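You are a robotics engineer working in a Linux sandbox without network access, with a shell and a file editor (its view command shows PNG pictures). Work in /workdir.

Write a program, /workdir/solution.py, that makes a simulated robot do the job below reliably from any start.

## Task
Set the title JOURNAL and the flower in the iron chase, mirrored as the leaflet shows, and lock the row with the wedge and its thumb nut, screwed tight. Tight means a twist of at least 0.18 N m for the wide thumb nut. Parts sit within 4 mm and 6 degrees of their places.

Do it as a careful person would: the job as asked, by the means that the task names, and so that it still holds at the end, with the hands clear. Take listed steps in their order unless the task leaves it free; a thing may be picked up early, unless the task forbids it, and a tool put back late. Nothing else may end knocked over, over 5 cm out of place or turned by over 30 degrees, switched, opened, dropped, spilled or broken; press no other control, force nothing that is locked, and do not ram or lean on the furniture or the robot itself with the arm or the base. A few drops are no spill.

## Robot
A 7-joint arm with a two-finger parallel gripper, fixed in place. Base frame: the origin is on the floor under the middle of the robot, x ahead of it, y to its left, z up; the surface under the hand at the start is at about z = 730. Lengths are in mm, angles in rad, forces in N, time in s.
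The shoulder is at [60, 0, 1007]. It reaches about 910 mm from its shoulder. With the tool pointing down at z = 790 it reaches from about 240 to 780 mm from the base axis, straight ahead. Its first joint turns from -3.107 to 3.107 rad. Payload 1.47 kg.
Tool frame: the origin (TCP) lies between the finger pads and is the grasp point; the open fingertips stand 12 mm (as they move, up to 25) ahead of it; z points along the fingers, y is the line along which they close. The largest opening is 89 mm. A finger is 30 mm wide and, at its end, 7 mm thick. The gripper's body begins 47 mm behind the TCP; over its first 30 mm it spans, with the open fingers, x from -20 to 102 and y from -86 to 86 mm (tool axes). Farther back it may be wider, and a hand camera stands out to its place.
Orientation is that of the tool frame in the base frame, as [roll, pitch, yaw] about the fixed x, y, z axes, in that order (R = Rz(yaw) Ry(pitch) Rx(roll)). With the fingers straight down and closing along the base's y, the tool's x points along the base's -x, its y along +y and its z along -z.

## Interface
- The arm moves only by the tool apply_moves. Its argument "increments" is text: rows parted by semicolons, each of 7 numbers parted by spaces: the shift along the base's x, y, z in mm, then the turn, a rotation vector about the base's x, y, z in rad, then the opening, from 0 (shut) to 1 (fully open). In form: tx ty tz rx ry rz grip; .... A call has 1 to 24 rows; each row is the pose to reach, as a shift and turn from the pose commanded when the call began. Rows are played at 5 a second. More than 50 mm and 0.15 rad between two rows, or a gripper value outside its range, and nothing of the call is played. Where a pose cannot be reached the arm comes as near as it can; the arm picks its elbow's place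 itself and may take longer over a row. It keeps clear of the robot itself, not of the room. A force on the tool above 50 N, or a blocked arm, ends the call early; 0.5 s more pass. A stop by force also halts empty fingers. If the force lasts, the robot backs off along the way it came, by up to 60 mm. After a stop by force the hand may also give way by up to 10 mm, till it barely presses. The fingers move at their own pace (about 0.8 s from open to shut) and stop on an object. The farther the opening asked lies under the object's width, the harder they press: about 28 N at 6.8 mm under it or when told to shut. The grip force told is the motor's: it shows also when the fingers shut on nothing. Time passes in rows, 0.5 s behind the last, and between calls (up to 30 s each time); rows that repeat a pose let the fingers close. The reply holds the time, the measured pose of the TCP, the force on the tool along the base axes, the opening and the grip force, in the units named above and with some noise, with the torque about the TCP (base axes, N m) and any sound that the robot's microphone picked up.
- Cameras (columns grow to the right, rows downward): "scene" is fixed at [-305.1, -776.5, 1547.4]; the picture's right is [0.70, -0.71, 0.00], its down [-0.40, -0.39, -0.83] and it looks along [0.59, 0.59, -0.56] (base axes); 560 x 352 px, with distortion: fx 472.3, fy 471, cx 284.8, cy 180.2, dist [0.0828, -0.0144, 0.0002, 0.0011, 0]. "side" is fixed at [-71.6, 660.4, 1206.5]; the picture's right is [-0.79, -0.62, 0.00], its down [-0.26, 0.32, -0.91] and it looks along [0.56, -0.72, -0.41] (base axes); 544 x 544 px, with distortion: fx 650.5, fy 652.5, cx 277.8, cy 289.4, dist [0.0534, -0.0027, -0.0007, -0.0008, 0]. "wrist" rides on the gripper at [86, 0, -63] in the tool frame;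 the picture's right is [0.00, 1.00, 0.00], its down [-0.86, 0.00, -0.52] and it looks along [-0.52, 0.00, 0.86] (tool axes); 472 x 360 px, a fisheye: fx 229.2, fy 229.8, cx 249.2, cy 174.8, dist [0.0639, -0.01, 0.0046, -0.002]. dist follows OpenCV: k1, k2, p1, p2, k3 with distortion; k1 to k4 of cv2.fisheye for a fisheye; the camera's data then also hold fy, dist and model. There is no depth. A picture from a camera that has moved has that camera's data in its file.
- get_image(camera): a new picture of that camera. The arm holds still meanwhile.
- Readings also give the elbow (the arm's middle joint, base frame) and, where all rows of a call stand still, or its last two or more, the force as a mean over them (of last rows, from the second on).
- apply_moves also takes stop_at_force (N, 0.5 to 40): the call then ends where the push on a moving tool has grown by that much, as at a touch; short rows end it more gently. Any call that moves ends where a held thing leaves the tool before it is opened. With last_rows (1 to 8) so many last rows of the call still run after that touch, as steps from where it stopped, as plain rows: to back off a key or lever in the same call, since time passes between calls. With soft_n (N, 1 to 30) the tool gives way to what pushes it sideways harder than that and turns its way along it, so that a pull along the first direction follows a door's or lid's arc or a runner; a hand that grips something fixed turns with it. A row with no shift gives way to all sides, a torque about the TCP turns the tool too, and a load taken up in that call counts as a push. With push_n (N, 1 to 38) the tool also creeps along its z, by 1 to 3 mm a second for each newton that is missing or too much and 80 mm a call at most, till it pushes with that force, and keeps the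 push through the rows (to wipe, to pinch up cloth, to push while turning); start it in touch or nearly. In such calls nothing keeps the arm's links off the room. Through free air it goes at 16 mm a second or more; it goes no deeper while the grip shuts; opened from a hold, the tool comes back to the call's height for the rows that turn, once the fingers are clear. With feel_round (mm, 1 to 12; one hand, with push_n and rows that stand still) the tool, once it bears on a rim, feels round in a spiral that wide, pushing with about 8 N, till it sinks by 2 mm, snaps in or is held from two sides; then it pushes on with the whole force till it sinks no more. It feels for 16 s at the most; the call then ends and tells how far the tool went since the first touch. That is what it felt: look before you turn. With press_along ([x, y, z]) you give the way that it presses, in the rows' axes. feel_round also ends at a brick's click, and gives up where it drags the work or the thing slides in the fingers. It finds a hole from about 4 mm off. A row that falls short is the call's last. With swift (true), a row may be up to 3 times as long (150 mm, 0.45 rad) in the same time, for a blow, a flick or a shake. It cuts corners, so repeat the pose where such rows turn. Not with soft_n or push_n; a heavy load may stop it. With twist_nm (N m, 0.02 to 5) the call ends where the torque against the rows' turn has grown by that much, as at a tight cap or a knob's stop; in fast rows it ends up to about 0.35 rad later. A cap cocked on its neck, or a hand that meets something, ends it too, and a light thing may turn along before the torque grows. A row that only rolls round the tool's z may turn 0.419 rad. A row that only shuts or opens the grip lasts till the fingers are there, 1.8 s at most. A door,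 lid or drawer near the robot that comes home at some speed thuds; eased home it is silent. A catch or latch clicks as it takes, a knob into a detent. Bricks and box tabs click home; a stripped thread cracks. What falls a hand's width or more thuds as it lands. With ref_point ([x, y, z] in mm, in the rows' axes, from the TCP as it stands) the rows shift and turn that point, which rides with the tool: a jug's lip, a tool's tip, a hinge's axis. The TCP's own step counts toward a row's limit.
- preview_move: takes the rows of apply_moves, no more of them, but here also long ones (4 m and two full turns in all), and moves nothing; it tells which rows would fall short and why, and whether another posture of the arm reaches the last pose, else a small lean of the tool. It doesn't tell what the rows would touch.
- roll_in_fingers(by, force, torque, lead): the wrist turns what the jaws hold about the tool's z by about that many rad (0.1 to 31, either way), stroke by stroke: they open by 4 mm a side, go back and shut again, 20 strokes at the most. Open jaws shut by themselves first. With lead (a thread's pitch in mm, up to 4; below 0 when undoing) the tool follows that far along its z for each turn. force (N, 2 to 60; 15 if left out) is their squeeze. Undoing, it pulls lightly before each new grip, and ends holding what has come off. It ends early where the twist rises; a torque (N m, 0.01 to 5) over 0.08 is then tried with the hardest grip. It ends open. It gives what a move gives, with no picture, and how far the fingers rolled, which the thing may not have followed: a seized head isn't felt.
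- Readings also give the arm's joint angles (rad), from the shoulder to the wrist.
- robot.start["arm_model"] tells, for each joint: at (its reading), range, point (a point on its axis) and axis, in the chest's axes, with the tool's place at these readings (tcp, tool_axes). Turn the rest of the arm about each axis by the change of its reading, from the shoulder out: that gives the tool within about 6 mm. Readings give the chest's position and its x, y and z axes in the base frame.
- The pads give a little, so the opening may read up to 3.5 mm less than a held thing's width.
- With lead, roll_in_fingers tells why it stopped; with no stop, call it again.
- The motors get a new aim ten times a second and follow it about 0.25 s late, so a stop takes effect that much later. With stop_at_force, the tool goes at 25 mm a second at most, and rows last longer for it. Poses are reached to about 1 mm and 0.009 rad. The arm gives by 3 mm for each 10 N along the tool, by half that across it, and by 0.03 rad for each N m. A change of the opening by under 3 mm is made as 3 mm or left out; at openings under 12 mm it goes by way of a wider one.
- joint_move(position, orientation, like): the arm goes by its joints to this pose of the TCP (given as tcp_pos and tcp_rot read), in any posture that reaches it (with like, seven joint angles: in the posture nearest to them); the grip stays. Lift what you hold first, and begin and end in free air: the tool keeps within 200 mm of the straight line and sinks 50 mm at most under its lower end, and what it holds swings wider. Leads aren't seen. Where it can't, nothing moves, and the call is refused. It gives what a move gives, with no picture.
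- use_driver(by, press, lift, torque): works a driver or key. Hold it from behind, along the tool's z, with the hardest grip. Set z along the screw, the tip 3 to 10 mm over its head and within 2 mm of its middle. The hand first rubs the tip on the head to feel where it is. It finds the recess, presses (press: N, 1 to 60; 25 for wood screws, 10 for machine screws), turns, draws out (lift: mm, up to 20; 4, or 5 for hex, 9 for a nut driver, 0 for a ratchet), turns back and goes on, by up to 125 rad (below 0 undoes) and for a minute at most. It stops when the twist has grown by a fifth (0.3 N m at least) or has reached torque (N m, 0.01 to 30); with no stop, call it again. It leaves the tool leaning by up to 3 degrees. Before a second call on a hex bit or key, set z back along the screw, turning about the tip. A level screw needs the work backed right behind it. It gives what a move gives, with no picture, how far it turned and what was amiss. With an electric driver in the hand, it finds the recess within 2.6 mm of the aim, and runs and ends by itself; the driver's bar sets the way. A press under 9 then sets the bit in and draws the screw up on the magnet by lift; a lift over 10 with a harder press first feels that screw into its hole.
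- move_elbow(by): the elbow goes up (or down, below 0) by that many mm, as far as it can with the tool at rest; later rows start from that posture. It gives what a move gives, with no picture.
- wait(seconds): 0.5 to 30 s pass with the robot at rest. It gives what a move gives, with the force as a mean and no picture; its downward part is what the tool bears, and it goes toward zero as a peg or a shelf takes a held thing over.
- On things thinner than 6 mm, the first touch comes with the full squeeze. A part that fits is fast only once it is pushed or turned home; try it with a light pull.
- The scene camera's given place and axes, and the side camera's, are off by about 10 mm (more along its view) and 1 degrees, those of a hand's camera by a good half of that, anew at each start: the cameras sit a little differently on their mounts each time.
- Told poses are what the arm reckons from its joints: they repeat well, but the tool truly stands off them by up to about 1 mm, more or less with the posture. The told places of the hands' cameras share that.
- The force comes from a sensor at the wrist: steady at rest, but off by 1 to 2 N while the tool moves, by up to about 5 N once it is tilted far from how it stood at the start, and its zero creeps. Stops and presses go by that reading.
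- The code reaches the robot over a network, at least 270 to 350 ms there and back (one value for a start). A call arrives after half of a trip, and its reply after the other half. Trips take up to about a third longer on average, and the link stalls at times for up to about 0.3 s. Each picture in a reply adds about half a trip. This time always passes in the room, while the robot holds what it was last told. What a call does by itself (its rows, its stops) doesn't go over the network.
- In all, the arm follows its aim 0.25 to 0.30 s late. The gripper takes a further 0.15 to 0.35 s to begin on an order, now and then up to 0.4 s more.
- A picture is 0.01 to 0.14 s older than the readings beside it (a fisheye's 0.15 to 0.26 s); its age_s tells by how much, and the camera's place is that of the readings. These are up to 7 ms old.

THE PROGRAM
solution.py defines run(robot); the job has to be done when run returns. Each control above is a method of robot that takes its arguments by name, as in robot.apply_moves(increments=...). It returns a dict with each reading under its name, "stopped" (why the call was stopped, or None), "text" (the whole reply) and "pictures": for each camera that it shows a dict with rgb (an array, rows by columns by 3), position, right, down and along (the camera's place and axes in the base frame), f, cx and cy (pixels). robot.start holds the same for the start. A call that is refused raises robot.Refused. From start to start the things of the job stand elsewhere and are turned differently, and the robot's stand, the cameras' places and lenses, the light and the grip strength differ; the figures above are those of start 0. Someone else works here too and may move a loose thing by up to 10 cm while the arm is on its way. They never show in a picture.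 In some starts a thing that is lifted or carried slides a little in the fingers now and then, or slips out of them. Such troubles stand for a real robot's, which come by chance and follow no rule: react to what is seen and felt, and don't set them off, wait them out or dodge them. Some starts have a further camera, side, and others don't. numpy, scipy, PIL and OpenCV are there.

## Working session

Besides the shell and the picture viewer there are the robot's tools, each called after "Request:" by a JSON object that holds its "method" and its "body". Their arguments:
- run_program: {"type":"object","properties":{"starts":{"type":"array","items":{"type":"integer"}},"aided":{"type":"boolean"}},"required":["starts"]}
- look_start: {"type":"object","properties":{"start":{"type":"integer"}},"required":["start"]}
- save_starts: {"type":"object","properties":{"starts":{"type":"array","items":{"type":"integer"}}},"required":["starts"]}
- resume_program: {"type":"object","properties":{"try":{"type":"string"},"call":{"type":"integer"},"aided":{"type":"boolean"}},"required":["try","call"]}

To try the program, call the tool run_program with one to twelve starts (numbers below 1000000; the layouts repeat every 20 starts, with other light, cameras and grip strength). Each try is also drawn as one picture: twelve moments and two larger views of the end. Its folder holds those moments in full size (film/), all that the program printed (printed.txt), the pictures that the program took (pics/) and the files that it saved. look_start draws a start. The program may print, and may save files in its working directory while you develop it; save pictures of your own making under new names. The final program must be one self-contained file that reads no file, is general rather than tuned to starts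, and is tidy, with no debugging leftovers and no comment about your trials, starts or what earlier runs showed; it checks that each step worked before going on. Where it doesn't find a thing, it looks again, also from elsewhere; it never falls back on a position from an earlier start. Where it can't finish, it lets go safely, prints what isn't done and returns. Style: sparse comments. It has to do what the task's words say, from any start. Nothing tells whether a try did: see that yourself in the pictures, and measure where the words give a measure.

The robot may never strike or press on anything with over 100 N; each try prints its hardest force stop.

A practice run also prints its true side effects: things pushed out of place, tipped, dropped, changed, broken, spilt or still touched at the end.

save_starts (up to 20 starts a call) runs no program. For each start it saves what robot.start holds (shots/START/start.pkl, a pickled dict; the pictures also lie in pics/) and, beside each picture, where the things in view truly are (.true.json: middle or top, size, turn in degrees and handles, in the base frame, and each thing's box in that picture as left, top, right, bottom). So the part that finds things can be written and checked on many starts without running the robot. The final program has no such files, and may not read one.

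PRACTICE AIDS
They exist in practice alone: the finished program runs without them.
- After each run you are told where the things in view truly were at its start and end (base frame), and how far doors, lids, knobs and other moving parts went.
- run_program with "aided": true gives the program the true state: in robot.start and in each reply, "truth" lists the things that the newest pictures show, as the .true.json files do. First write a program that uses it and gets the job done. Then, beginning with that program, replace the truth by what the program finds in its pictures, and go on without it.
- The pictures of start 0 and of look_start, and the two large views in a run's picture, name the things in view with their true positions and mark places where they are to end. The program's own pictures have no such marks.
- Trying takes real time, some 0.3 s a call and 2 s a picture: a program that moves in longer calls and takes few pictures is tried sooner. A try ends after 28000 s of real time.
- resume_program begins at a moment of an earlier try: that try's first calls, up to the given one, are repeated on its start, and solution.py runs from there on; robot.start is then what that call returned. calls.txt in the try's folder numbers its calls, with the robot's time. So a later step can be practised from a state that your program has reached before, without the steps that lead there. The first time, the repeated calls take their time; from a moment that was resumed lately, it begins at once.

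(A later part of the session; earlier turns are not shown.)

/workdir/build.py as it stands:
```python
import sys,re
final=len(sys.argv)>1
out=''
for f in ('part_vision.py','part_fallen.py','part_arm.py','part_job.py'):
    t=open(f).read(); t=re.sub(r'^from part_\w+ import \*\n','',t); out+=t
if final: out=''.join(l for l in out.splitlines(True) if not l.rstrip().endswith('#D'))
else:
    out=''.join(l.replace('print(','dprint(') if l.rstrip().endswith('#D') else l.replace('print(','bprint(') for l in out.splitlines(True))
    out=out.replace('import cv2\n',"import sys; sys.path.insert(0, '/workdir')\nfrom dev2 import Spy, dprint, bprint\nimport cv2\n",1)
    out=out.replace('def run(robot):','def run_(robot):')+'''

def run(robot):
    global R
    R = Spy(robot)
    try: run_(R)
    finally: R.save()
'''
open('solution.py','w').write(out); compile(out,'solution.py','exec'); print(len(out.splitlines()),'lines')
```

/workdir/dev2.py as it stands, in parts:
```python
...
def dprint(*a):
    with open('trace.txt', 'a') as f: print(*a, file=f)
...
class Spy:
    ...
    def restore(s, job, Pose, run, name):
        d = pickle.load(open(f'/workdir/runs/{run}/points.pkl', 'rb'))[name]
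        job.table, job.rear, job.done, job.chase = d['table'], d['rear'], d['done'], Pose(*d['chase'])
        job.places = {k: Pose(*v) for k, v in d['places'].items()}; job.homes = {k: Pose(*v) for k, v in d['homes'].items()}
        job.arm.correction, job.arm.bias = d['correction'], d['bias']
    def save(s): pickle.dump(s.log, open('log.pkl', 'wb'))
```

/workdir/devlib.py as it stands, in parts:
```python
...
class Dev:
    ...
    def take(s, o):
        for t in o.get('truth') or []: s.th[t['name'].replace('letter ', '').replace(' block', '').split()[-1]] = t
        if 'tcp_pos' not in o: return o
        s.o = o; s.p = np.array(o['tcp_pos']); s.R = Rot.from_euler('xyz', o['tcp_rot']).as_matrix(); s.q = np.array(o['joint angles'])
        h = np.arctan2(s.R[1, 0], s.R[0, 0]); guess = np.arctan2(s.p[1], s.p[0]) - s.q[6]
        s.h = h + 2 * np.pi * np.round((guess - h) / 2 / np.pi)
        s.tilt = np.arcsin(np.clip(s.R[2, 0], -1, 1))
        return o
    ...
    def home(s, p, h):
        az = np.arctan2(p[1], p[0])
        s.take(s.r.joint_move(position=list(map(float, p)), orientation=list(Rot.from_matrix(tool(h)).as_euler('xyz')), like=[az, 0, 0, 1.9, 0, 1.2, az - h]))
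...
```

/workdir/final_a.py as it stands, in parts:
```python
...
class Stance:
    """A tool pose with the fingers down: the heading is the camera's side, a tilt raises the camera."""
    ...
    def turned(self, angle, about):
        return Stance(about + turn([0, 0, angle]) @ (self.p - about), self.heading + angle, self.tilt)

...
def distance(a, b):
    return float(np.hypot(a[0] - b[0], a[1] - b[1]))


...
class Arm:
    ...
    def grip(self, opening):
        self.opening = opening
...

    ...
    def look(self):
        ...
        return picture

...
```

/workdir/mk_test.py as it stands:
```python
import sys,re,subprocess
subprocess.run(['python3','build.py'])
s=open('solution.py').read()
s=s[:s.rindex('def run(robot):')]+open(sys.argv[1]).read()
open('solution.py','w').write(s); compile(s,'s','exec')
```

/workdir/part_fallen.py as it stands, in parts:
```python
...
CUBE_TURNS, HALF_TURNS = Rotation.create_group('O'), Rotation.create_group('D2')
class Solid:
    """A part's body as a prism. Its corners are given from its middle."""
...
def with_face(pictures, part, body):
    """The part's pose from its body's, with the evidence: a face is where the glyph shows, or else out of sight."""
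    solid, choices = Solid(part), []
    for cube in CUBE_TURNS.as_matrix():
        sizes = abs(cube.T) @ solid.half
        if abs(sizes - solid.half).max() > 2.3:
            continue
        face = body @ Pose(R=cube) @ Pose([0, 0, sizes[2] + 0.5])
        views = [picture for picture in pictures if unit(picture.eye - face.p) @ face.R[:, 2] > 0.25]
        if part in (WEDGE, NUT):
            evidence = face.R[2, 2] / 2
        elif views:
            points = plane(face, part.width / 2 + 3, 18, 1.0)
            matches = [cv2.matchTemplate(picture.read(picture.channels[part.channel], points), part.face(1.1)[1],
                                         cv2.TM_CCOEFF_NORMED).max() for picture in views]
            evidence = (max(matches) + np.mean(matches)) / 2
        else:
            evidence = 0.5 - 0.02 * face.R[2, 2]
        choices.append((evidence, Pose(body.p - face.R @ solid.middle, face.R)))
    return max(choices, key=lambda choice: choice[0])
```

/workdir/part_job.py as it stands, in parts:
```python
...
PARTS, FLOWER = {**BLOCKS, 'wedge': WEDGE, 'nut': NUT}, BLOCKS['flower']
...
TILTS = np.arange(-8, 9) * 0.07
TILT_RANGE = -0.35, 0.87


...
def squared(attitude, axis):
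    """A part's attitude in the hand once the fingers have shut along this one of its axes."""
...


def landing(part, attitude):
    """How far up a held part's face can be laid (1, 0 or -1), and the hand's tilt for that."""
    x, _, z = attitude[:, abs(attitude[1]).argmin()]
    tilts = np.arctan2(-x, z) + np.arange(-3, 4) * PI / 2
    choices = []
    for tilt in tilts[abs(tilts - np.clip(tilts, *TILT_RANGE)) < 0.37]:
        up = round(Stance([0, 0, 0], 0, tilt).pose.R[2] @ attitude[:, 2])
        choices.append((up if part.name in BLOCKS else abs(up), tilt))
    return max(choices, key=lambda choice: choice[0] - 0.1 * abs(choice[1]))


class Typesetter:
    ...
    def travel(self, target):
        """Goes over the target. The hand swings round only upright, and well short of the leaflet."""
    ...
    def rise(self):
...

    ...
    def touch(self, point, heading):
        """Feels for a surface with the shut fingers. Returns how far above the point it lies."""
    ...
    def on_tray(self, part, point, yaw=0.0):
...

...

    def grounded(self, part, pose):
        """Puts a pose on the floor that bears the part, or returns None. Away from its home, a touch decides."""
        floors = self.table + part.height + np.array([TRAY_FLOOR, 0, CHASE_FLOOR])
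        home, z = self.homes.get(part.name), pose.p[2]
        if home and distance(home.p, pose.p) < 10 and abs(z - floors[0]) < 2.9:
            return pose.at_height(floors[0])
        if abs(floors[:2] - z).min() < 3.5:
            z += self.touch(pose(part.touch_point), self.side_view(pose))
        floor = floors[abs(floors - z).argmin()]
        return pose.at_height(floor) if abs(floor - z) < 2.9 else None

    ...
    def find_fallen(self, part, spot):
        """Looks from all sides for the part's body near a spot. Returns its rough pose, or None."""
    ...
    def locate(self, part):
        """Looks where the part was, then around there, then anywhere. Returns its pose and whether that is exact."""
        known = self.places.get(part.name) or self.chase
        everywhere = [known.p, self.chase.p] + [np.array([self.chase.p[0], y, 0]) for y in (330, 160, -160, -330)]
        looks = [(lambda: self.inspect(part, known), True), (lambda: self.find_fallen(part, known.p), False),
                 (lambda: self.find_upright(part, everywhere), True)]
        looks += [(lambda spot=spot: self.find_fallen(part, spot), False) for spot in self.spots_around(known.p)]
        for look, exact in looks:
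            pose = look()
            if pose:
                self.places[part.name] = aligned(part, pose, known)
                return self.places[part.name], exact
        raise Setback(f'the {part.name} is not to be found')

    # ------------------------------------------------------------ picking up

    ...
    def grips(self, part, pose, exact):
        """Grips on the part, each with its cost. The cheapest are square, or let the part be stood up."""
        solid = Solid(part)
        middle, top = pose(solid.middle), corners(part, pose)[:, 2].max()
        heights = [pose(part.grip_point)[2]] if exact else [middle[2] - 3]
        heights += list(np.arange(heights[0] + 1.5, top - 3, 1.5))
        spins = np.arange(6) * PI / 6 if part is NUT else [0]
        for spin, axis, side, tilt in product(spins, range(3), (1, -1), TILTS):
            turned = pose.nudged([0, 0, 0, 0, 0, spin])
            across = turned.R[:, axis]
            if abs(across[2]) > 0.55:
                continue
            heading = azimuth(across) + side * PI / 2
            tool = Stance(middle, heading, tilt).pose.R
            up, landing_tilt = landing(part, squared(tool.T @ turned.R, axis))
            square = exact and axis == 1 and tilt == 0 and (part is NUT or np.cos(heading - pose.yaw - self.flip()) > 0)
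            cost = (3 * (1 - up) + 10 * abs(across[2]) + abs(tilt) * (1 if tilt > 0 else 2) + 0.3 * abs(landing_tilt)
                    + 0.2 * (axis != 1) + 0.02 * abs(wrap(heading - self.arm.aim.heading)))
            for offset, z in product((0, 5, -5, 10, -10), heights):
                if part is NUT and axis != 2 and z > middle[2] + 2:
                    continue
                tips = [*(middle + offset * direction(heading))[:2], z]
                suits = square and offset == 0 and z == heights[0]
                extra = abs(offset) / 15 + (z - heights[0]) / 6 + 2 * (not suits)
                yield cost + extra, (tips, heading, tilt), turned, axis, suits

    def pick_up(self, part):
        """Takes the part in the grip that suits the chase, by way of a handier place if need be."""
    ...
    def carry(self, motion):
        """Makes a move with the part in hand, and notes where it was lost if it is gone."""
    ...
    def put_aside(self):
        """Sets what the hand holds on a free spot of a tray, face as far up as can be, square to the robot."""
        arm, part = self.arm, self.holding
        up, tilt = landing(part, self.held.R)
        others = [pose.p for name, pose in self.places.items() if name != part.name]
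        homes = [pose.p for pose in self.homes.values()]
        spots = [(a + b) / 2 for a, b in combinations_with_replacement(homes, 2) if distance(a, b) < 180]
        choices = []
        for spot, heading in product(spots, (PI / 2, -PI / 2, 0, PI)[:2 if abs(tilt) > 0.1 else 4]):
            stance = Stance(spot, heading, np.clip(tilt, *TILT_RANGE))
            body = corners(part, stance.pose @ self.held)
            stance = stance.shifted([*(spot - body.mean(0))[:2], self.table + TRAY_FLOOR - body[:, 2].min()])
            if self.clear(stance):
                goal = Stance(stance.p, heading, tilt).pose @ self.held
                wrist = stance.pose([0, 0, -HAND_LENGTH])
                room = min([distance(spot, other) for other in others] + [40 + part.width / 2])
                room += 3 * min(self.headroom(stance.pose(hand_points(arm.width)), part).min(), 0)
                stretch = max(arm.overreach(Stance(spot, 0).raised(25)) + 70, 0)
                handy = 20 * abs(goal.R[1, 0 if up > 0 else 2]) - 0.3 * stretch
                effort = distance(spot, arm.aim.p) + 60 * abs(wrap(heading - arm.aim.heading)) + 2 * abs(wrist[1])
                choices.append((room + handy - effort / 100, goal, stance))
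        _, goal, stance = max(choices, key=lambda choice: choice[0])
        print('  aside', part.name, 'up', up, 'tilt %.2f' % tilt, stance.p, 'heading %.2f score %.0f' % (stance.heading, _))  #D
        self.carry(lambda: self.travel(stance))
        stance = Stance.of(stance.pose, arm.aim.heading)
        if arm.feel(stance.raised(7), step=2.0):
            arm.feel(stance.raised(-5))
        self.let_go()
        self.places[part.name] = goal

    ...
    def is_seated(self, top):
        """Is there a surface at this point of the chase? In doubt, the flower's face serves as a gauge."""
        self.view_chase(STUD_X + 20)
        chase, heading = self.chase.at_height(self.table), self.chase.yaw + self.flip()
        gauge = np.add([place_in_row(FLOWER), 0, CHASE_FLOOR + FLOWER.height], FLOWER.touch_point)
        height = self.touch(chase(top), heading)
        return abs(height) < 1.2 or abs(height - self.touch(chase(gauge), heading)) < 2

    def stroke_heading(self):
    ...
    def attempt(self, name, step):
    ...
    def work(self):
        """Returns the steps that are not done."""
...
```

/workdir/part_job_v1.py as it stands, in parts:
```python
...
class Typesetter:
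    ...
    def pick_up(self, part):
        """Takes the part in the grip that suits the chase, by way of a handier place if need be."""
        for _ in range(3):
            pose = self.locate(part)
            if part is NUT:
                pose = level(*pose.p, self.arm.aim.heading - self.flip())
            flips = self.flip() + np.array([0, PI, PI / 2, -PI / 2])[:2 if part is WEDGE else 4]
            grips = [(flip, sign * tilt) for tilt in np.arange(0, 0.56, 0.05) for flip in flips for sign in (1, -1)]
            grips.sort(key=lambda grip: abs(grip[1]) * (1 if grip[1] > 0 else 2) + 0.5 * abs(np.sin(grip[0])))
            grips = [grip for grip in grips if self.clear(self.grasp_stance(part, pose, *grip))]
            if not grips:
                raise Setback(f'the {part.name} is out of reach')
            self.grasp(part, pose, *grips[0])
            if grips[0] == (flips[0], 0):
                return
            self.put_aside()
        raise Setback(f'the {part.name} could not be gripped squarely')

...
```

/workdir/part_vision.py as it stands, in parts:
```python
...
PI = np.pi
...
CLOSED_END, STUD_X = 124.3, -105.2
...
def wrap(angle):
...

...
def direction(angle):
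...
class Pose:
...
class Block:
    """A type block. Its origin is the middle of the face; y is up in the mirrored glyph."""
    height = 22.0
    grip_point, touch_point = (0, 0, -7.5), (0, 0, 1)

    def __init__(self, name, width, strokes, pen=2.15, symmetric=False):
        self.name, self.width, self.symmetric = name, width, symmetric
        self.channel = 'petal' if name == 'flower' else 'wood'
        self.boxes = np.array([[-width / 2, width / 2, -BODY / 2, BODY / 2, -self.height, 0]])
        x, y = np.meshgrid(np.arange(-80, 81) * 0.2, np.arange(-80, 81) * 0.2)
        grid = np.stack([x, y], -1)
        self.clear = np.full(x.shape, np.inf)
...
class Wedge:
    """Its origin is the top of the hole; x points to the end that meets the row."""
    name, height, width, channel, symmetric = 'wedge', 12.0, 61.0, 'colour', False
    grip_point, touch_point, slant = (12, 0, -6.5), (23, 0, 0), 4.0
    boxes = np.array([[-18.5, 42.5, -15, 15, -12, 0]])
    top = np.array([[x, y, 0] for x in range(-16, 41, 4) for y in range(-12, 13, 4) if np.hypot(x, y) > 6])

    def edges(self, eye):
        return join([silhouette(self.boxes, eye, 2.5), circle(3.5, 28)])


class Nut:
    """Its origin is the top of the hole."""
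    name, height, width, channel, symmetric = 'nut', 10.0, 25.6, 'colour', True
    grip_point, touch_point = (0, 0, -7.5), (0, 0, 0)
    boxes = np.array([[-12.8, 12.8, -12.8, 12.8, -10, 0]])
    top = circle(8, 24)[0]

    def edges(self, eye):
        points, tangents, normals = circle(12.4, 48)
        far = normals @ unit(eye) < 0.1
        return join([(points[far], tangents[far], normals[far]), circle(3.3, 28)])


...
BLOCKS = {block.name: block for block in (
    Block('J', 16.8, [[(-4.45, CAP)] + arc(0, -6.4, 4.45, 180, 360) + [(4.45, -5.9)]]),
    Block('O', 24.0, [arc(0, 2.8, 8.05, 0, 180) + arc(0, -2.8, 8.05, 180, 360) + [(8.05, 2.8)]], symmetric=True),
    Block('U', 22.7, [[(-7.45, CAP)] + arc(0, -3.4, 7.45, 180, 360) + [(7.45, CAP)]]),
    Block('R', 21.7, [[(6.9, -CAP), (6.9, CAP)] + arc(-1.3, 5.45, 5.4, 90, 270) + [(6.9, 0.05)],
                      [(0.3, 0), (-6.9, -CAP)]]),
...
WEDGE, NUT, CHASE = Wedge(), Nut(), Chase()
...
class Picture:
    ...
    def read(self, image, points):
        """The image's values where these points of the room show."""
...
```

```bash
cd /workdir
python3 - <<'E'
def sub(f,a,b):
    s=open(f).read(); assert s.count(a)==1,(f,a,s.count(a)); open(f,'w').write(s.replace(a,b))
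sub('part_vision.py','''    height = 22.0
    grip_point''','''    height, steepest = 22.0, 0.87
    grip_point''')
sub('part_vision.py','''    """Its origin is the top of the hole; x points to the end that meets the row."""
    name, height, width, channel, symmetric = 'wedge', 12.0, 61.0, 'colour', False
    grip_point, touch_point, slant = (12, 0, -6.5), (23, 0, 0), 4.0
''','''    """Its origin is the top of the hole; x points to the end that meets the row, which is undercut by the slant."""
    name, height, width, channel, symmetric = 'wedge', 12.0, 61.0, 'colour', False
    grip_point, touch_point, steepest, slant = (12, 0, -6.5), (23, 0, 0), 1.0, 4.0
''')
sub('part_vision.py','''    grip_point, touch_point = (0, 0, -7.5), (0, 0, 0)
''','''    grip_point, touch_point, steepest = (0, 0, -7.5), (0, 0, 0), 0.87
''')
sub('part_fallen.py','''    solid, choices = Solid(part), []
    for cube in CUBE_TURNS.as_matrix():
''','''    solid, choices = Solid(part), []
    if part is WEDGE:
        return 0.5, body @ Pose(-solid.middle)
    for cube in CUBE_TURNS.as_matrix():
''')
sub('part_fallen.py',"if part in (WEDGE, NUT):\n            evidence","if part is NUT:\n            evidence")
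sub('part_job.py',"TILT_RANGE = -0.35, 0.87\n","")
sub('part_job.py','''    """How far up a held part's face can be laid (1, 0 or -1), and the hand's tilt for that."""
    x, _, z = attitude[:, abs(attitude[1]).argmin()]
    tilts = np.arctan2(-x, z) + np.arange(-3, 4) * PI / 2
    choices = []
    for tilt in tilts[abs(tilts - np.clip(tilts, *TILT_RANGE)) < 0.37]:
        up = round(Stance([0, 0, 0], 0, tilt).pose.R[2] @ attitude[:, 2])
        choices.append((up if part.name in BLOCKS else abs(up), tilt))
    return max(choices, key=lambda choice: choice[0] - 0.1 * abs(choice[1]))
''','''    """How far up a held part's face can be laid (1, 0 or -1), the hand's tilt for that, and the tilt it can take."""
    x, _, z = attitude[:, abs(attitude[1]).argmin()]
    half, choices = Solid(part).half, []
    for tilt in np.arctan2(-x, z) + np.arange(-3, 4) * PI / 2:
        upward, taken = Stance([0, 0, 0], 0, tilt).pose.R[2] @ attitude, np.clip(tilt, -0.35, part.steepest)
        falls_back = abs(tilt - taken) > min(0.37, 0.55 * half.min() / (abs(upward) @ half))
        up = round(abs(upward[2]) if part is NUT else upward[2])
        choices.append((up - 0.1 * abs(tilt) - 10 * falls_back * abs(tilt - taken) - 3 * falls_back, up, tilt, taken))
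    return max(choices)[1:]
''')
sub('part_job.py','''            pose = look()
            if pose:
                self.places''','''            pose = look()
            if pose and exact and part is WEDGE and not self.at_home(part, pose):
                # From above, the wedge looks much the same on its back.
                body = self.find_fallen(part, pose(Solid(part).middle))
                pose, exact = (body, False) if body and body.R[2, 2] < 0 else (pose, True)
            if pose:
                self.places''')
sub('part_job.py','''    def grounded(self, part, pose):''','''    def at_home(self, part, pose):
        return part.name in self.homes and distance(self.homes[part.name].p, pose.p) < 10

    def grounded(self, part, pose):''')
sub('part_job.py','''        home, z = self.homes.get(part.name), pose.p[2]
        if home and distance(home.p, pose.p) < 10 and abs(z - floors[0]) < 2.9:
''','''        z = pose.p[2]
        if self.at_home(part, pose) and abs(z - floors[0]) < 2.9:
''')
sub('part_job.py',"up, landing_tilt = landing(","up, landing_tilt, _ = landing(")
sub('part_job.py','''                    + 0.2 * (axis != 1) + 0.02 * abs(wrap(heading - self.arm.aim.heading)))
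            for offset, z in product((0, 5, -5, 10, -10), heights):
''','''                    + 0.2 * (axis != 1) + 2.5 * (part is WEDGE and axis == 0)
                    + 0.02 * abs(wrap(heading - self.arm.aim.heading)))
            spacing = max(5, 0.3 * abs(direction(heading) @ turned.R) @ solid.half)
            for offset, z in product(spacing * np.array([0, 1, -1, 2, -2]), heights):
''')
sub('part_job.py',"        up, tilt = landing(part, self.held.R)\n","        up, tilt, taken = landing(part, self.held.R)\n")
sub('part_job.py',"Stance(spot, heading, np.clip(tilt, *TILT_RANGE))","Stance(spot, heading, taken)")
sub('part_job.py','''        """Is there a surface at this point of the chase? In doubt, the flower's face serves as a gauge."""''','''        """Is there a surface at this point of the chase? The flower's face serves as a gauge."""''')
sub('part_job.py','''        height = self.touch(chase(top), heading)
        return abs(height) < 1.2 or abs(height - self.touch(chase(gauge), heading)) < 2
''','''        return abs(self.touch(chase(top), heading) - self.touch(chase(gauge), heading) + 0.3) < 1.2
''')
E
grep -n "touch" runs/036_start6[5-9]/trace.txt runs/033_start6*/trace.txt | head -40; grep -n "touch\|truth" runs/039_start73/trace.txt | head -40
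```

```text
runs/036_start65/trace.txt:107:  touch -0.2
runs/036_start65/trace.txt:122:  touch -0.0
runs/036_start66/trace.txt:99:  touch -0.0
runs/036_start66/trace.txt:114:  touch 0.3
runs/036_start67/trace.txt:15:  touch -0.5
runs/036_start67/trace.txt:106:  touch -0.4
runs/036_start67/trace.txt:109:  touch 0.4
runs/036_start67/trace.txt:122:  touch -0.5
runs/036_start68/trace.txt:104:  touch -0.4
runs/036_start68/trace.txt:121:  touch -0.6
runs/036_start69/trace.txt:99:  touch -0.8
runs/036_start69/trace.txt:114:  touch -0.7
runs/033_start60/trace.txt:98:  touch 0.1
runs/033_start60/trace.txt:113:  touch -0.0
runs/033_start61/trace.txt:98:  touch 0.2
runs/033_start61/trace.txt:113:  touch 0.4
runs/033_start62/trace.txt:131:  touch -1.8
runs/033_start62/trace.txt:146:  touch -1.5
runs/033_start63/trace.txt:98:  touch -0.4
runs/033_start63/trace.txt:113:  touch 0.0
runs/033_start64/trace.txt:98:  touch -0.3
runs/033_start64/trace.txt:113:  touch -0.8
11:  touch 0.1
12:truth 746.0 0 gauge
13:  touch 0.6
20:  touch 0.4
26:  touch -0.1
35:  touch 0.4
36:truth 746.0 0 gauge
37:  touch 0.8
44:  touch 0.3
53:  touch -1.1
59:  touch 0.1
68:  touch -0.3
69:truth 746.0 0 gauge
70:  touch -0.3
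77:  touch 1.7
83:  touch 0.1
93:  touch 2.4
94:  touch -0.1
95:truth 748.0 7 gauge
96:  touch -0.4
104:  touch 1.1
114:  touch -0.8
115:truth 746.0 0 gauge
116:  touch -0.5
131:  touch 0.1
137:  touch -0.5
148:  touch 1.8
149:  touch -0.0
150:truth 748.0 7 gauge
151:  touch -0.4
158:  touch -0.1
164:  touch -0.1
270:  touch -7.7
276:  touch 0.8
282:  touch 1.0
297:  touch 3.9
298:  touch 0.5
299:truth 750.0 180 gauge
300:  touch 0.5
308:  touch 0.3
```

```bash
cd /workdir
python3 - <<'E'
def sub(f,a,b):
    s=open(f).read(); assert s.count(a)==1,(f,a,s.count(a)); open(f,'w').write(s.replace(a,b))
sub('part_job.py','''        falls_back = abs(tilt - taken) > min(0.37, 0.55 * half.min() / (abs(upward) @ half))
        up = round(abs(upward[2]) if part is NUT else upward[2])
        choices.append((up - 0.1 * abs(tilt) - 10 * falls_back * abs(tilt - taken) - 3 * falls_back, up, tilt, taken))
    return max(choices)[1:]
''','''        if abs(tilt - taken) < min(0.37, 0.55 * half.min() / (abs(upward) @ half)):
            choices.append((round(abs(upward[2]) if part is NUT else upward[2]), tilt, taken))
    return max(choices, key=lambda choice: choice[0] - 0.1 * abs(choice[1]))
''')
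E
python3 - <<'E'
import sys; sys.path.insert(0,'/workdir')
from part_job import *
r=Rotation.random(3000,random_state=1).as_matrix()
for part in PARTS.values():
    for A in r[:600]:
        ax=abs(A[1]).argmax(); landing(part,squared(A,ax))
print('ok')
E
cat runs/032_start59/calls.txt | sed -n 215,235p; grep -n "== STEP\|LOST\|wedge" runs/032_start59/trace.txt | head -40
```

```text
ok
215 469.5 s apply_moves
216 469.9 s get_image
217 473.6 s apply_moves
218 473.9 s get_image
219 475.6 s apply_moves
220 475.9 s get_image
221 477.6 s apply_moves
222 481.1 s apply_moves
223 483.2 s apply_moves
224 485.0 s apply_moves
225 488.0 s apply_moves
226 488.4 s get_image
227 489.6 s apply_moves
228 492.7 s apply_moves
229 493.0 s get_image
230 495.5 s apply_moves
231 495.8 s get_image
232 497.9 s apply_moves
233 498.2 s get_image
234 504.1 s apply_moves
235 505.6 s apply_moves
1:== STEP survey n 0
2:stock {'L': (array([425., 375.]), -92), 'J': (array([ 502., -345.]), -95), 'O': (array([494., 266.]), -97), 'R': (array([491., 376.]), -94), 'T': (array([ 508., -291.]), -95), 'A': (array([ 451., -227.]), -95), 'K': (array([ 435., -335.]), -96), 'U': (array([ 387., -217.]), -97), 'wedge': (array([357., 347.]), -87), 'nut': (array([ 372., -308.]), 0)}
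6:stock {'L': (array([421., 366.]), -92), 'J': (array([ 503., -359.]), -93), 'O': (array([495., 253.]), -91), 'R': (array([490., 369.]), -91), 'T': (array([ 511., -301.]), -94), 'A': (array([ 450., -235.]), -94), 'K': (array([ 434., -349.]), -94), 'U': (array([ 381., -225.]), -96), 'wedge': (array([352., 334.]), -88), 'nut': (array([ 367., -321.]), 0), 'flower': (array([425., 250.]), -87), 'N': (array([ 519., -244.]), -95), 'E': (array([493., 312.]), -90)}
10:== STEP J n 39
20:== STEP O n 61
30:== STEP U n 83
40:== STEP R n 105
50:== STEP N n 127
60:== STEP A n 149
70:== STEP L n 171
80:== STEP flower n 193
90:== STEP wedge n 216
91:  seen wedge [351.75 333.41   2.29] [-0.04  0.33  1.71] [-0.08  1.11  1.71] 0.002
92:  grip wedge axis 1 suits True [0. 0. 0.] heading 1.61 tilt 0.00 cost 0.00
93:223 gripped wedge t 483.2 p [353.0, 320.2, 765.4] [3.141, 0.003, 1.609] F [0.4, -0.7, -0.2] T [0.1, 0.05, 0.0] w 30.0 20.8 j7 -0.571  ['mean force: [0.31, -0.53, -0.14]']
95:225 LOST wedge t 488.0 p [351.7, 92.6, 811.9] [3.138, -0.003, 2.726] F [0.6, -0.4, -0.8] T [0.06, 0.09, 0.0] w 0.0 16.4 j7 -2.522 stopped in row 12: the held thing left the tool; the commanded pose is now the measured one 
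96:{'name': 'dark wooden wedge', 'centre': [375.0, 174.0, 736.0], 'size': [61.0, 30.0, 12.0], 'yaw': -19.0, 'tilt': 180, 'foot_top_z': [730.0, 742.0]}
97:wedge: the wedge slipped from the fingers
99:  fallen wedge 0.71 [373.65 175.05 735.53] glyph 0.50 up 1.00 [[375.0, 174.0, 736.0], 180] n 238
100:  fallen wedge 0.74 [374.46 175.41 737.56] glyph 0.50 up 1.00 [[375.0, 174.0, 736.0], 180] n 248
101:  grip wedge axis 0 suits False [ 0.  0. -3.] heading 4.37 tilt 0.00 cost 2.23
102:254 gripped wedge t 554.0 p [375.8, 175.4, 760.9] [3.138, -0.002, -1.908] F [-0.2, -0.7, 5.2] T [0.02, 0.0, -0.01] w 57.5 20.2 j7 2.26  ['mean force: [-0.15, -0.37, 3.27]']
104:wedge: stopped in row 3: the held thing left the tool; the commanded pose is now the measured one
106:256 LOST wedge t 556.7 p [374.9, 173.4, 812.0] [3.138, 0.0, -1.908] F [0.8, -0.2, -0.6] T [0.03, 0.12, -0.02] w 0.0 17.0 j7 2.496  
107:{'name': 'dark wooden wedge', 'centre': [381.0, 172.0, 736.0], 'size': [61.0, 30.0, 12.0], 'yaw': -19.0, 'tilt': 180, 'foot_top_z': [730.0, 742.0]}
108:wedge: the wedge slipped from the fingers
110:  seen wedge [369.26 177.08  -1.09] [ 0.07 -0.92  5.09] [ 0.32 -3.2   5.09] -0.003
111:  grip wedge axis 1 suits True [0. 0. 0.] heading 2.80 tilt 0.00 cost 0.04
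112:272 gripped wedge t 595.7 p [381.0, 172.7, 762.2] [3.14, -0.001, 2.799] F [1.7, -0.4, 1.7] T [0.07, 0.1, 0.0] w 30.0 21.0 j7 -2.279  ['mean force: [1.22, -0.42, 0.88]']
114:274 LOST wedge t 599.7 p [351.6, 91.6, 811.6] [3.14, 0.002, 2.737] F [0.6, -0.3, -0.8] T [0.05, 0.09, -0.01] w 0.0 17.4 j7 -2.454 stopped in row 5: the held thing left the tool; the commanded pose is now the measured one 
115:{'name': 'dark wooden wedge', 'centre': [357.0, 97.0, 757.0], 'size': [61.0, 30.0, 12.0], 'yaw': -29.0, 'tilt': 112, 'foot_top_z': [740.0, 775.0]}
116:wedge: the wedge slipped from the fingers
118:  fallen wedge 0.58 [355.63  97.56 757.13] glyph 0.18 up 0.36 [[357.0, 97.0, 757.0], 112] n 290
119:  fallen wedge 0.67 [355.43  97.95 757.05] glyph 0.17 up 0.35 [[357.0, 97.0, 757.0], 112] n 300
120:  grip wedge axis 0 suits False [0. 0. 6.] heading 1.05 tilt 0.00 cost 4.71
121:305 gripped wedge t 672.6 p [355.6, 96.9, 783.9] [3.14, -0.005, 1.053] F [1.8, 0.7, 1.4] T [0.08, 0.01, 0.0] w 61.2 21.0 j7 -0.93  ['mean force: [1.1, 0.16, 0.37]']
122:  aside wedge up 1 tilt 1.22 [425.08 229.91 762.11] heading 1.57 score 68
123:  seen wedge [411.87 249.86   3.4 ] [-0.08 -0.08  0.6 ] [ 0.1  -0.39  0.6 ] 0.002
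124:  grip wedge axis 1 suits True [0. 0. 0.] heading 3.12 tilt 0.00 cost 0.03
125:322 gripped wedge t 718.4 p [424.2, 248.2, 765.7] [-3.136, -0.001, 3.122] F [0.3, -0.5, -1.3] T [0.07, 0.06, -0.01] w 30.0 20.6 j7 -2.089  ['mean force: [0.32, -0.66, -1.16]']
```

```bash
cd /workdir; cat stress.py; cat > wtest.py <<'E'
def run(robot):
    global R
    R = Spy(robot); job = Typesetter(R); arm = job.arm
    R.restore(job, Pose, '032_start59', 'wedge')
    job.places['wedge'] = job.on_tray(WEDGE, [352, 130], 0)
    try:
        job.work(); dprint(R.rel('wedge'))
    finally: R.save()
E
python3 mk_test.py wtest.py
```

```text
def run(robot):
    global R
    R = Spy(robot); job = Typesetter(R); arm = job.arm
    rng = np.random.default_rng(int(abs(np.asarray(R.start['pictures']['wrist']['rgb']).sum()))); dropped = set(); hover = job.hover
    def dropping(place):
        part = job.holding
        if part.name in dropped: return hover(place)
        dropped.add(part.name)
        end = Stance.of(job.chase @ place @ job.held.inverse(), arm.aim.heading)
        way = distance(end.p, arm.aim.p); d = min(way, rng.choice([rng.uniform(0, 20), rng.uniform(15, 60), rng.uniform(40, way)], p=[.35, .45, .2]))
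        st = end.toward(Stance(arm.aim.p, end.heading + rng.normal(0, .02) * way / 10), d / way)
        if not job.clear(st): st = Stance(st.p, end.heading)
        job.carry(lambda: job.travel(st))
        arm.grip(arm.width + 15); job.carry(lambda: arm.grip(0))
    job.hover = dropping
    import builtins; globals()['bprint'] = lambda *a: dprint(*a) if 'slipped' in str(a) else (builtins.print(*a), dprint(*a))
    try: print(job.work())
    finally: R.save()
1516 lines
```

Request:
{"method": "resume_program", "body": {"try": "032_start59", "call": 226, "aided": true}}

```text
start 59: the program ran to its end; ended at 1152 s after 204 calls; force stops 0; side effects: none; picture: runs/040_start59/film.png
truly, at the start (base frame, mm): iron type chase middle [438.0, 54.0, 744.0], turned -23.0 degrees; letter j block middle [505.0, -360.0, 746.0], turned -95.0 degrees; letter o block middle [496.0, 253.0, 746.0], turned -92.0 degrees; letter u block middle [383.0, -226.0, 746.0], turned -96.0 degrees; letter r block middle [492.0, 369.0, 746.0], turned -90.0 degrees; letter n block middle [521.0, -245.0, 746.0], turned -94.0 degrees; letter a block middle [452.0, -235.0, 746.0], turned -95.0 degrees; letter l block middle [422.0, 366.0, 746.0], turned -92.0 degrees; flower ornament block middle [426.0, 250.0, 746.0], turned -86.0 degrees; dark wooden wedge middle [353.0, 323.0, 740.0], turned -88.0 degrees; wide thumb nut middle [369.0, -323.0, 739.0], turned -98.0 degrees; typesetting leaflet middle [710.0, -14.0, 863.0], turned -93.0 degrees; letter e block middle [494.0, 311.0, 746.0], turned -90.0 degrees; green type tray middle [424.0, 308.0, 734.0], turned -88.0 degrees
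truly, at the end (base frame, mm): iron type chase middle [438.0, 53.0, 744.0], turned -23.0 degrees; letter j block middle [544.0, 8.0, 752.0], turned -23.0 degrees; letter o block middle [525.0, 16.0, 752.0], turned -23.0 degrees; letter u block middle [504.0, 25.0, 752.0], turned -23.0 degrees; letter r block middle [483.0, 34.0, 752.0], turned -23.0 degrees; letter n block middle [462.0, 43.0, 752.0], turned -23.0 degrees; letter a block middle [438.0, 53.0, 752.0], turned -23.0 degrees; letter l block middle [417.0, 62.0, 752.0], turned -23.0 degrees; flower ornament block middle [395.0, 71.0, 752.0], turned -23.0 degrees; dark wooden wedge middle [352.0, 90.0, 746.0], turned -23.0 degrees; wide thumb nut middle [341.0, 95.0, 757.0], turned 130.0 degrees; typesetting leaflet middle [710.0, -14.0, 863.0], turned -93.0 degrees; letter e block middle [494.0, 311.0, 746.0], turned -90.0 degrees; green type tray middle [424.0, 308.0, 734.0], turned -88.0 degrees
```

```bash
cd /workdir; cut -c1-230 runs/040_start59/trace.txt
```

```text
== STEP wedge n 0
  fallen wedge 0.73 [373.67 175.07 736.23] glyph 0.50 up -1.00 [[375.0, 174.0, 736.0], 180] n 11
  fallen wedge 0.79 [375.17 175.48 737.2 ] glyph 0.50 up -1.00 [[375.0, 174.0, 736.0], 180] n 21
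  grip wedge axis 1 suits False [0. 0. 3.] heading -0.34 tilt -0.49 cost 7.63
26 gripped wedge t 551.2 p [386.4, 170.0, 762.4] [3.138, 0.49, -0.342] F [-1.1, 0.8, 1.7] T [-0.13, -0.23, 0.03] w 30.0 21.1 j7 0.227  ['mean force: [-1.06, 0.73, 1.73]']
  aside wedge up 0 tilt 1.07 [425.08 226.13 779.14] heading 1.57 score 88
  fallen wedge 0.72 [425.56 252.74 765.92] glyph 0.50 up 0.00 [[426.0, 252.0, 764.0], 90] n 46
  grip wedge axis 1 suits False [ 0.  0. -3.] heading 1.54 tilt -0.21 cost 2.90
52 gripped wedge t 623.7 p [426.2, 256.8, 788.2] [3.142, 0.206, 1.541] F [1.0, 0.3, -1.0] T [-0.06, 0.15, -0.03] w 30.0 21.1 j7 -0.88  ['mean force: [1.24, 0.0, -1.02]']
  aside wedge up 1 tilt 1.36 [425.08 230.81 763.15] heading 1.57 score 90
  seen wedge [425.05 260.99   4.99] [-0.24 -0.22 -0.99] [ 0.28 -0.66 -0.99] 0.003
  touch -0.6
  fallen wedge 0.81 [425.04 250.15 741.21] glyph 0.50 up 1.00 [[425.0, 249.0, 740.0], 0] n 77
  grip wedge axis 1 suits True [ 0.   0.  -0.5] heading 1.58 tilt 0.00 cost 0.06
83 gripped wedge t 698.3 p [425.4, 248.1, 764.5] [3.135, 0.0, 1.572] F [0.4, -0.4, -1.5] T [0.07, 0.07, 0.0] w 30.0 20.8 j7 -1.168  ['mean force: [0.35, -0.59, -1.37]']
  held wedge [-0.    0.   -0.65] lean 0.001 share 0.67 n 86 0
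  track [1.48 0.85 0.76] 0.0000 1.00
  lower 0 left -0.2 [ 0.2 -0.6 -0.9]
  wedge left -0.2 [ 0.2 -0.6 -0.9]
  track [-0.78  0.05  0.86] -0.0009 0.93
  touch 0.1
  touch 0.4
== STEP nut n 104
  seen nut [ 368.24 -321.1     2.9 ] [ 0.21 -0.18  1.1 ] [-0.18 -0.69  1.1 ] -0.000
  grip nut axis 1 suits True [ 0.   0.  -2.5] heading -1.57 tilt 0.00 cost 0.00
112 gripped nut t 763.0 p [368.3, -321.7, 761.9] [3.14, -0.002, -1.569] F [0.5, -0.4, -0.6] T [0.06, 0.1, 0.0] w 25.5 20.9 j7 0.162  ['mean force: [0.6, -0.46, -0.74]']
  held nut [0.   0.   2.48] lean 0.004 share 0.51 n 116 0
  track [-0.65 -0.6  -1.28] 0.0002 1.00
  lower 0 left -0.3 [ 0.8 -1.8 -1.7]
120 turned t 784.5 p [340.7, 95.1, 787.8] [3.138, 0.009, 1.234] F [0.8, -3.6, -0.3] T [0.04, 0.17, 0.01] w 25.2 20.9 j7 -1.412  
121 caught t 786.0 p [340.7, 95.1, 787.8] [3.138, 0.007, 1.236] F [1.2, -0.7, -1.1] T [0.03, 0.16, -0.02] w 25.2 20.7 j7 -1.414 stopped in row 3: the force on the tool changed by as much as was asked; the commanded pose now lies o
  track [-0.31 -0.08  0.78] -0.0019 0.95
129 nut felt t 802.8 p [340.5, 95.6, 779.8] [3.136, 0.0, 2.721] F [-0.1, -1.9, -0.5] T [0.1, 0.08, -0.01] w 25.5 21.1 j7 -2.681  ['mean force: [0.22, -1.39, -0.74]']
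180 tight after 24 t 1093.4 p [339.8, 94.3, 778.7] [-3.138, 0.004, 2.487] F [1.1, -0.8, -0.9] T [0.13, 0.17, -0.01] w 38.8 0.1 j7 -2.122 the twist at the wrist rose to the torque asked for ['mean force: [1.07, -0.69, -0.98]', 'fin
182 tighter t 1113.6 p [340.0, 95.0, 779.6] [-3.141, 0.005, 1.192] F [1.0, -0.8, -1.2] T [0.13, 0.16, -0.01] w 39.2 0.0 j7 -0.871  ['mean force: [1.39, -0.58, -1.37]', 'fingers rolled: 1.501', 'strokes: 3']
  track [-0.07 -0.92 -0.04] 0.0067 0.92
  touch -1.4
  touch -0.9
== STEP last look n 195
  track [-0.14  0.06 -1.49] -0.0005 0.99
  proof J [-0.09  0.25]
  proof O [ 0.09 -0.1 ]
  proof U [ 0.33 -0.05]
  track [ 0.03 -0.46  0.11] 0.0001 0.94
  proof R [0.71 0.08]
  proof N [ 0.98 -0.11]
  proof A [ 0.98 -0.01]
  track [-0.    0.31  0.66] 0.0004 0.95
  proof L [0.66 0.29]
  proof flower [ 1.19 -0.43]
[-93.62   0.46 746.     0.     0.  ]
```

```bash
cd /workdir; cat > wtest.py <<'E'
def run(robot):
    global R
    R = Spy(robot); job = Typesetter(R); arm = job.arm
    R.restore(job, Pose, '032_start59', 'wedge'); rng = np.random.default_rng(5)
    globals()['bprint'] = dprint
    def drop():
        home = job.homes['wedge'].p; goal = job.chase([STUD_X, 0, 0])
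        p = home + rng.uniform(0.1, 1) * (goal - home)
        st = Stance([*p[:2], job.table + rng.uniform(82, 110)], rng.uniform(1.5, 3), rng.uniform(-0.3, 0.8))
        job.carry(lambda: job.travel(st)); arm.grip(arm.width + 15); job.carry(lambda: arm.grip(0))
    try:
        for k in range(10):
            ok = job.attempt('wedge', lambda: job.pick_up(WEDGE)); arm.look()
            dprint('== RESULT', k, ok, R.th['wedge']['tilt'], R.th['chase']['centre'])
            try: drop()
            except Setback as e: dprint(e)
            job.rise()
    finally: R.save()
E
python3 mk_test.py wtest.py
```

```text
1516 lines
```

Request:
{"method": "resume_program", "body": {"try": "032_start59", "call": 216, "aided": true}}

```text
start 59: the program ran to its end; ended at 2904 s after 1020 calls; force stops 1, the hardest at 50 N; side effects: none; picture: runs/041_start59/film.png
truly, at the start (base frame, mm): iron type chase middle [438.0, 54.0, 744.0], turned -23.0 degrees; letter j block middle [505.0, -360.0, 746.0], turned -95.0 degrees; letter o block middle [496.0, 253.0, 746.0], turned -92.0 degrees; letter u block middle [383.0, -226.0, 746.0], turned -96.0 degrees; letter r block middle [492.0, 369.0, 746.0], turned -90.0 degrees; letter n block middle [521.0, -245.0, 746.0], turned -94.0 degrees; letter a block middle [452.0, -235.0, 746.0], turned -95.0 degrees; letter l block middle [422.0, 366.0, 746.0], turned -92.0 degrees; flower ornament block middle [426.0, 250.0, 746.0], turned -86.0 degrees; dark wooden wedge middle [353.0, 323.0, 740.0], turned -88.0 degrees; wide thumb nut middle [369.0, -323.0, 739.0], turned -98.0 degrees; typesetting leaflet middle [710.0, -14.0, 863.0], turned -93.0 degrees; letter e block middle [494.0, 311.0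, 746.0], turned -90.0 degrees; green type tray middle [424.0, 308.0, 734.0], turned -88.0 degrees
truly, at the end (base frame, mm): iron type chase middle [438.0, 54.0, 744.0], turned -23.0 degrees; letter j block middle [545.0, 8.0, 752.0], turned -23.0 degrees; letter o block middle [526.0, 16.0, 752.0], turned -23.0 degrees; letter u block middle [504.0, 25.0, 752.0], turned -23.0 degrees; letter r block middle [484.0, 34.0, 752.0], turned -23.0 degrees; letter n block middle [462.0, 43.0, 752.0], turned -23.0 degrees; letter a block middle [439.0, 54.0, 752.0], turned -23.0 degrees; letter l block middle [418.0, 63.0, 752.0], turned -23.0 degrees; flower ornament block middle [396.0, 72.0, 752.0], turned -24.0 degrees; dark wooden wedge middle [343.0, 181.0, 736.0], turned -28.0 degrees; wide thumb nut middle [369.0, -323.0, 739.0], turned -98.0 degrees; green type tray middle [303.0, 329.0, 734.0], turned 0.0 degrees; letter e block middle [289.0, 393.0, 746.0], turned 2.0 degrees; typesetting leaflet middle [724.0, -45.0, 863.0], turned -95.0 degrees
```

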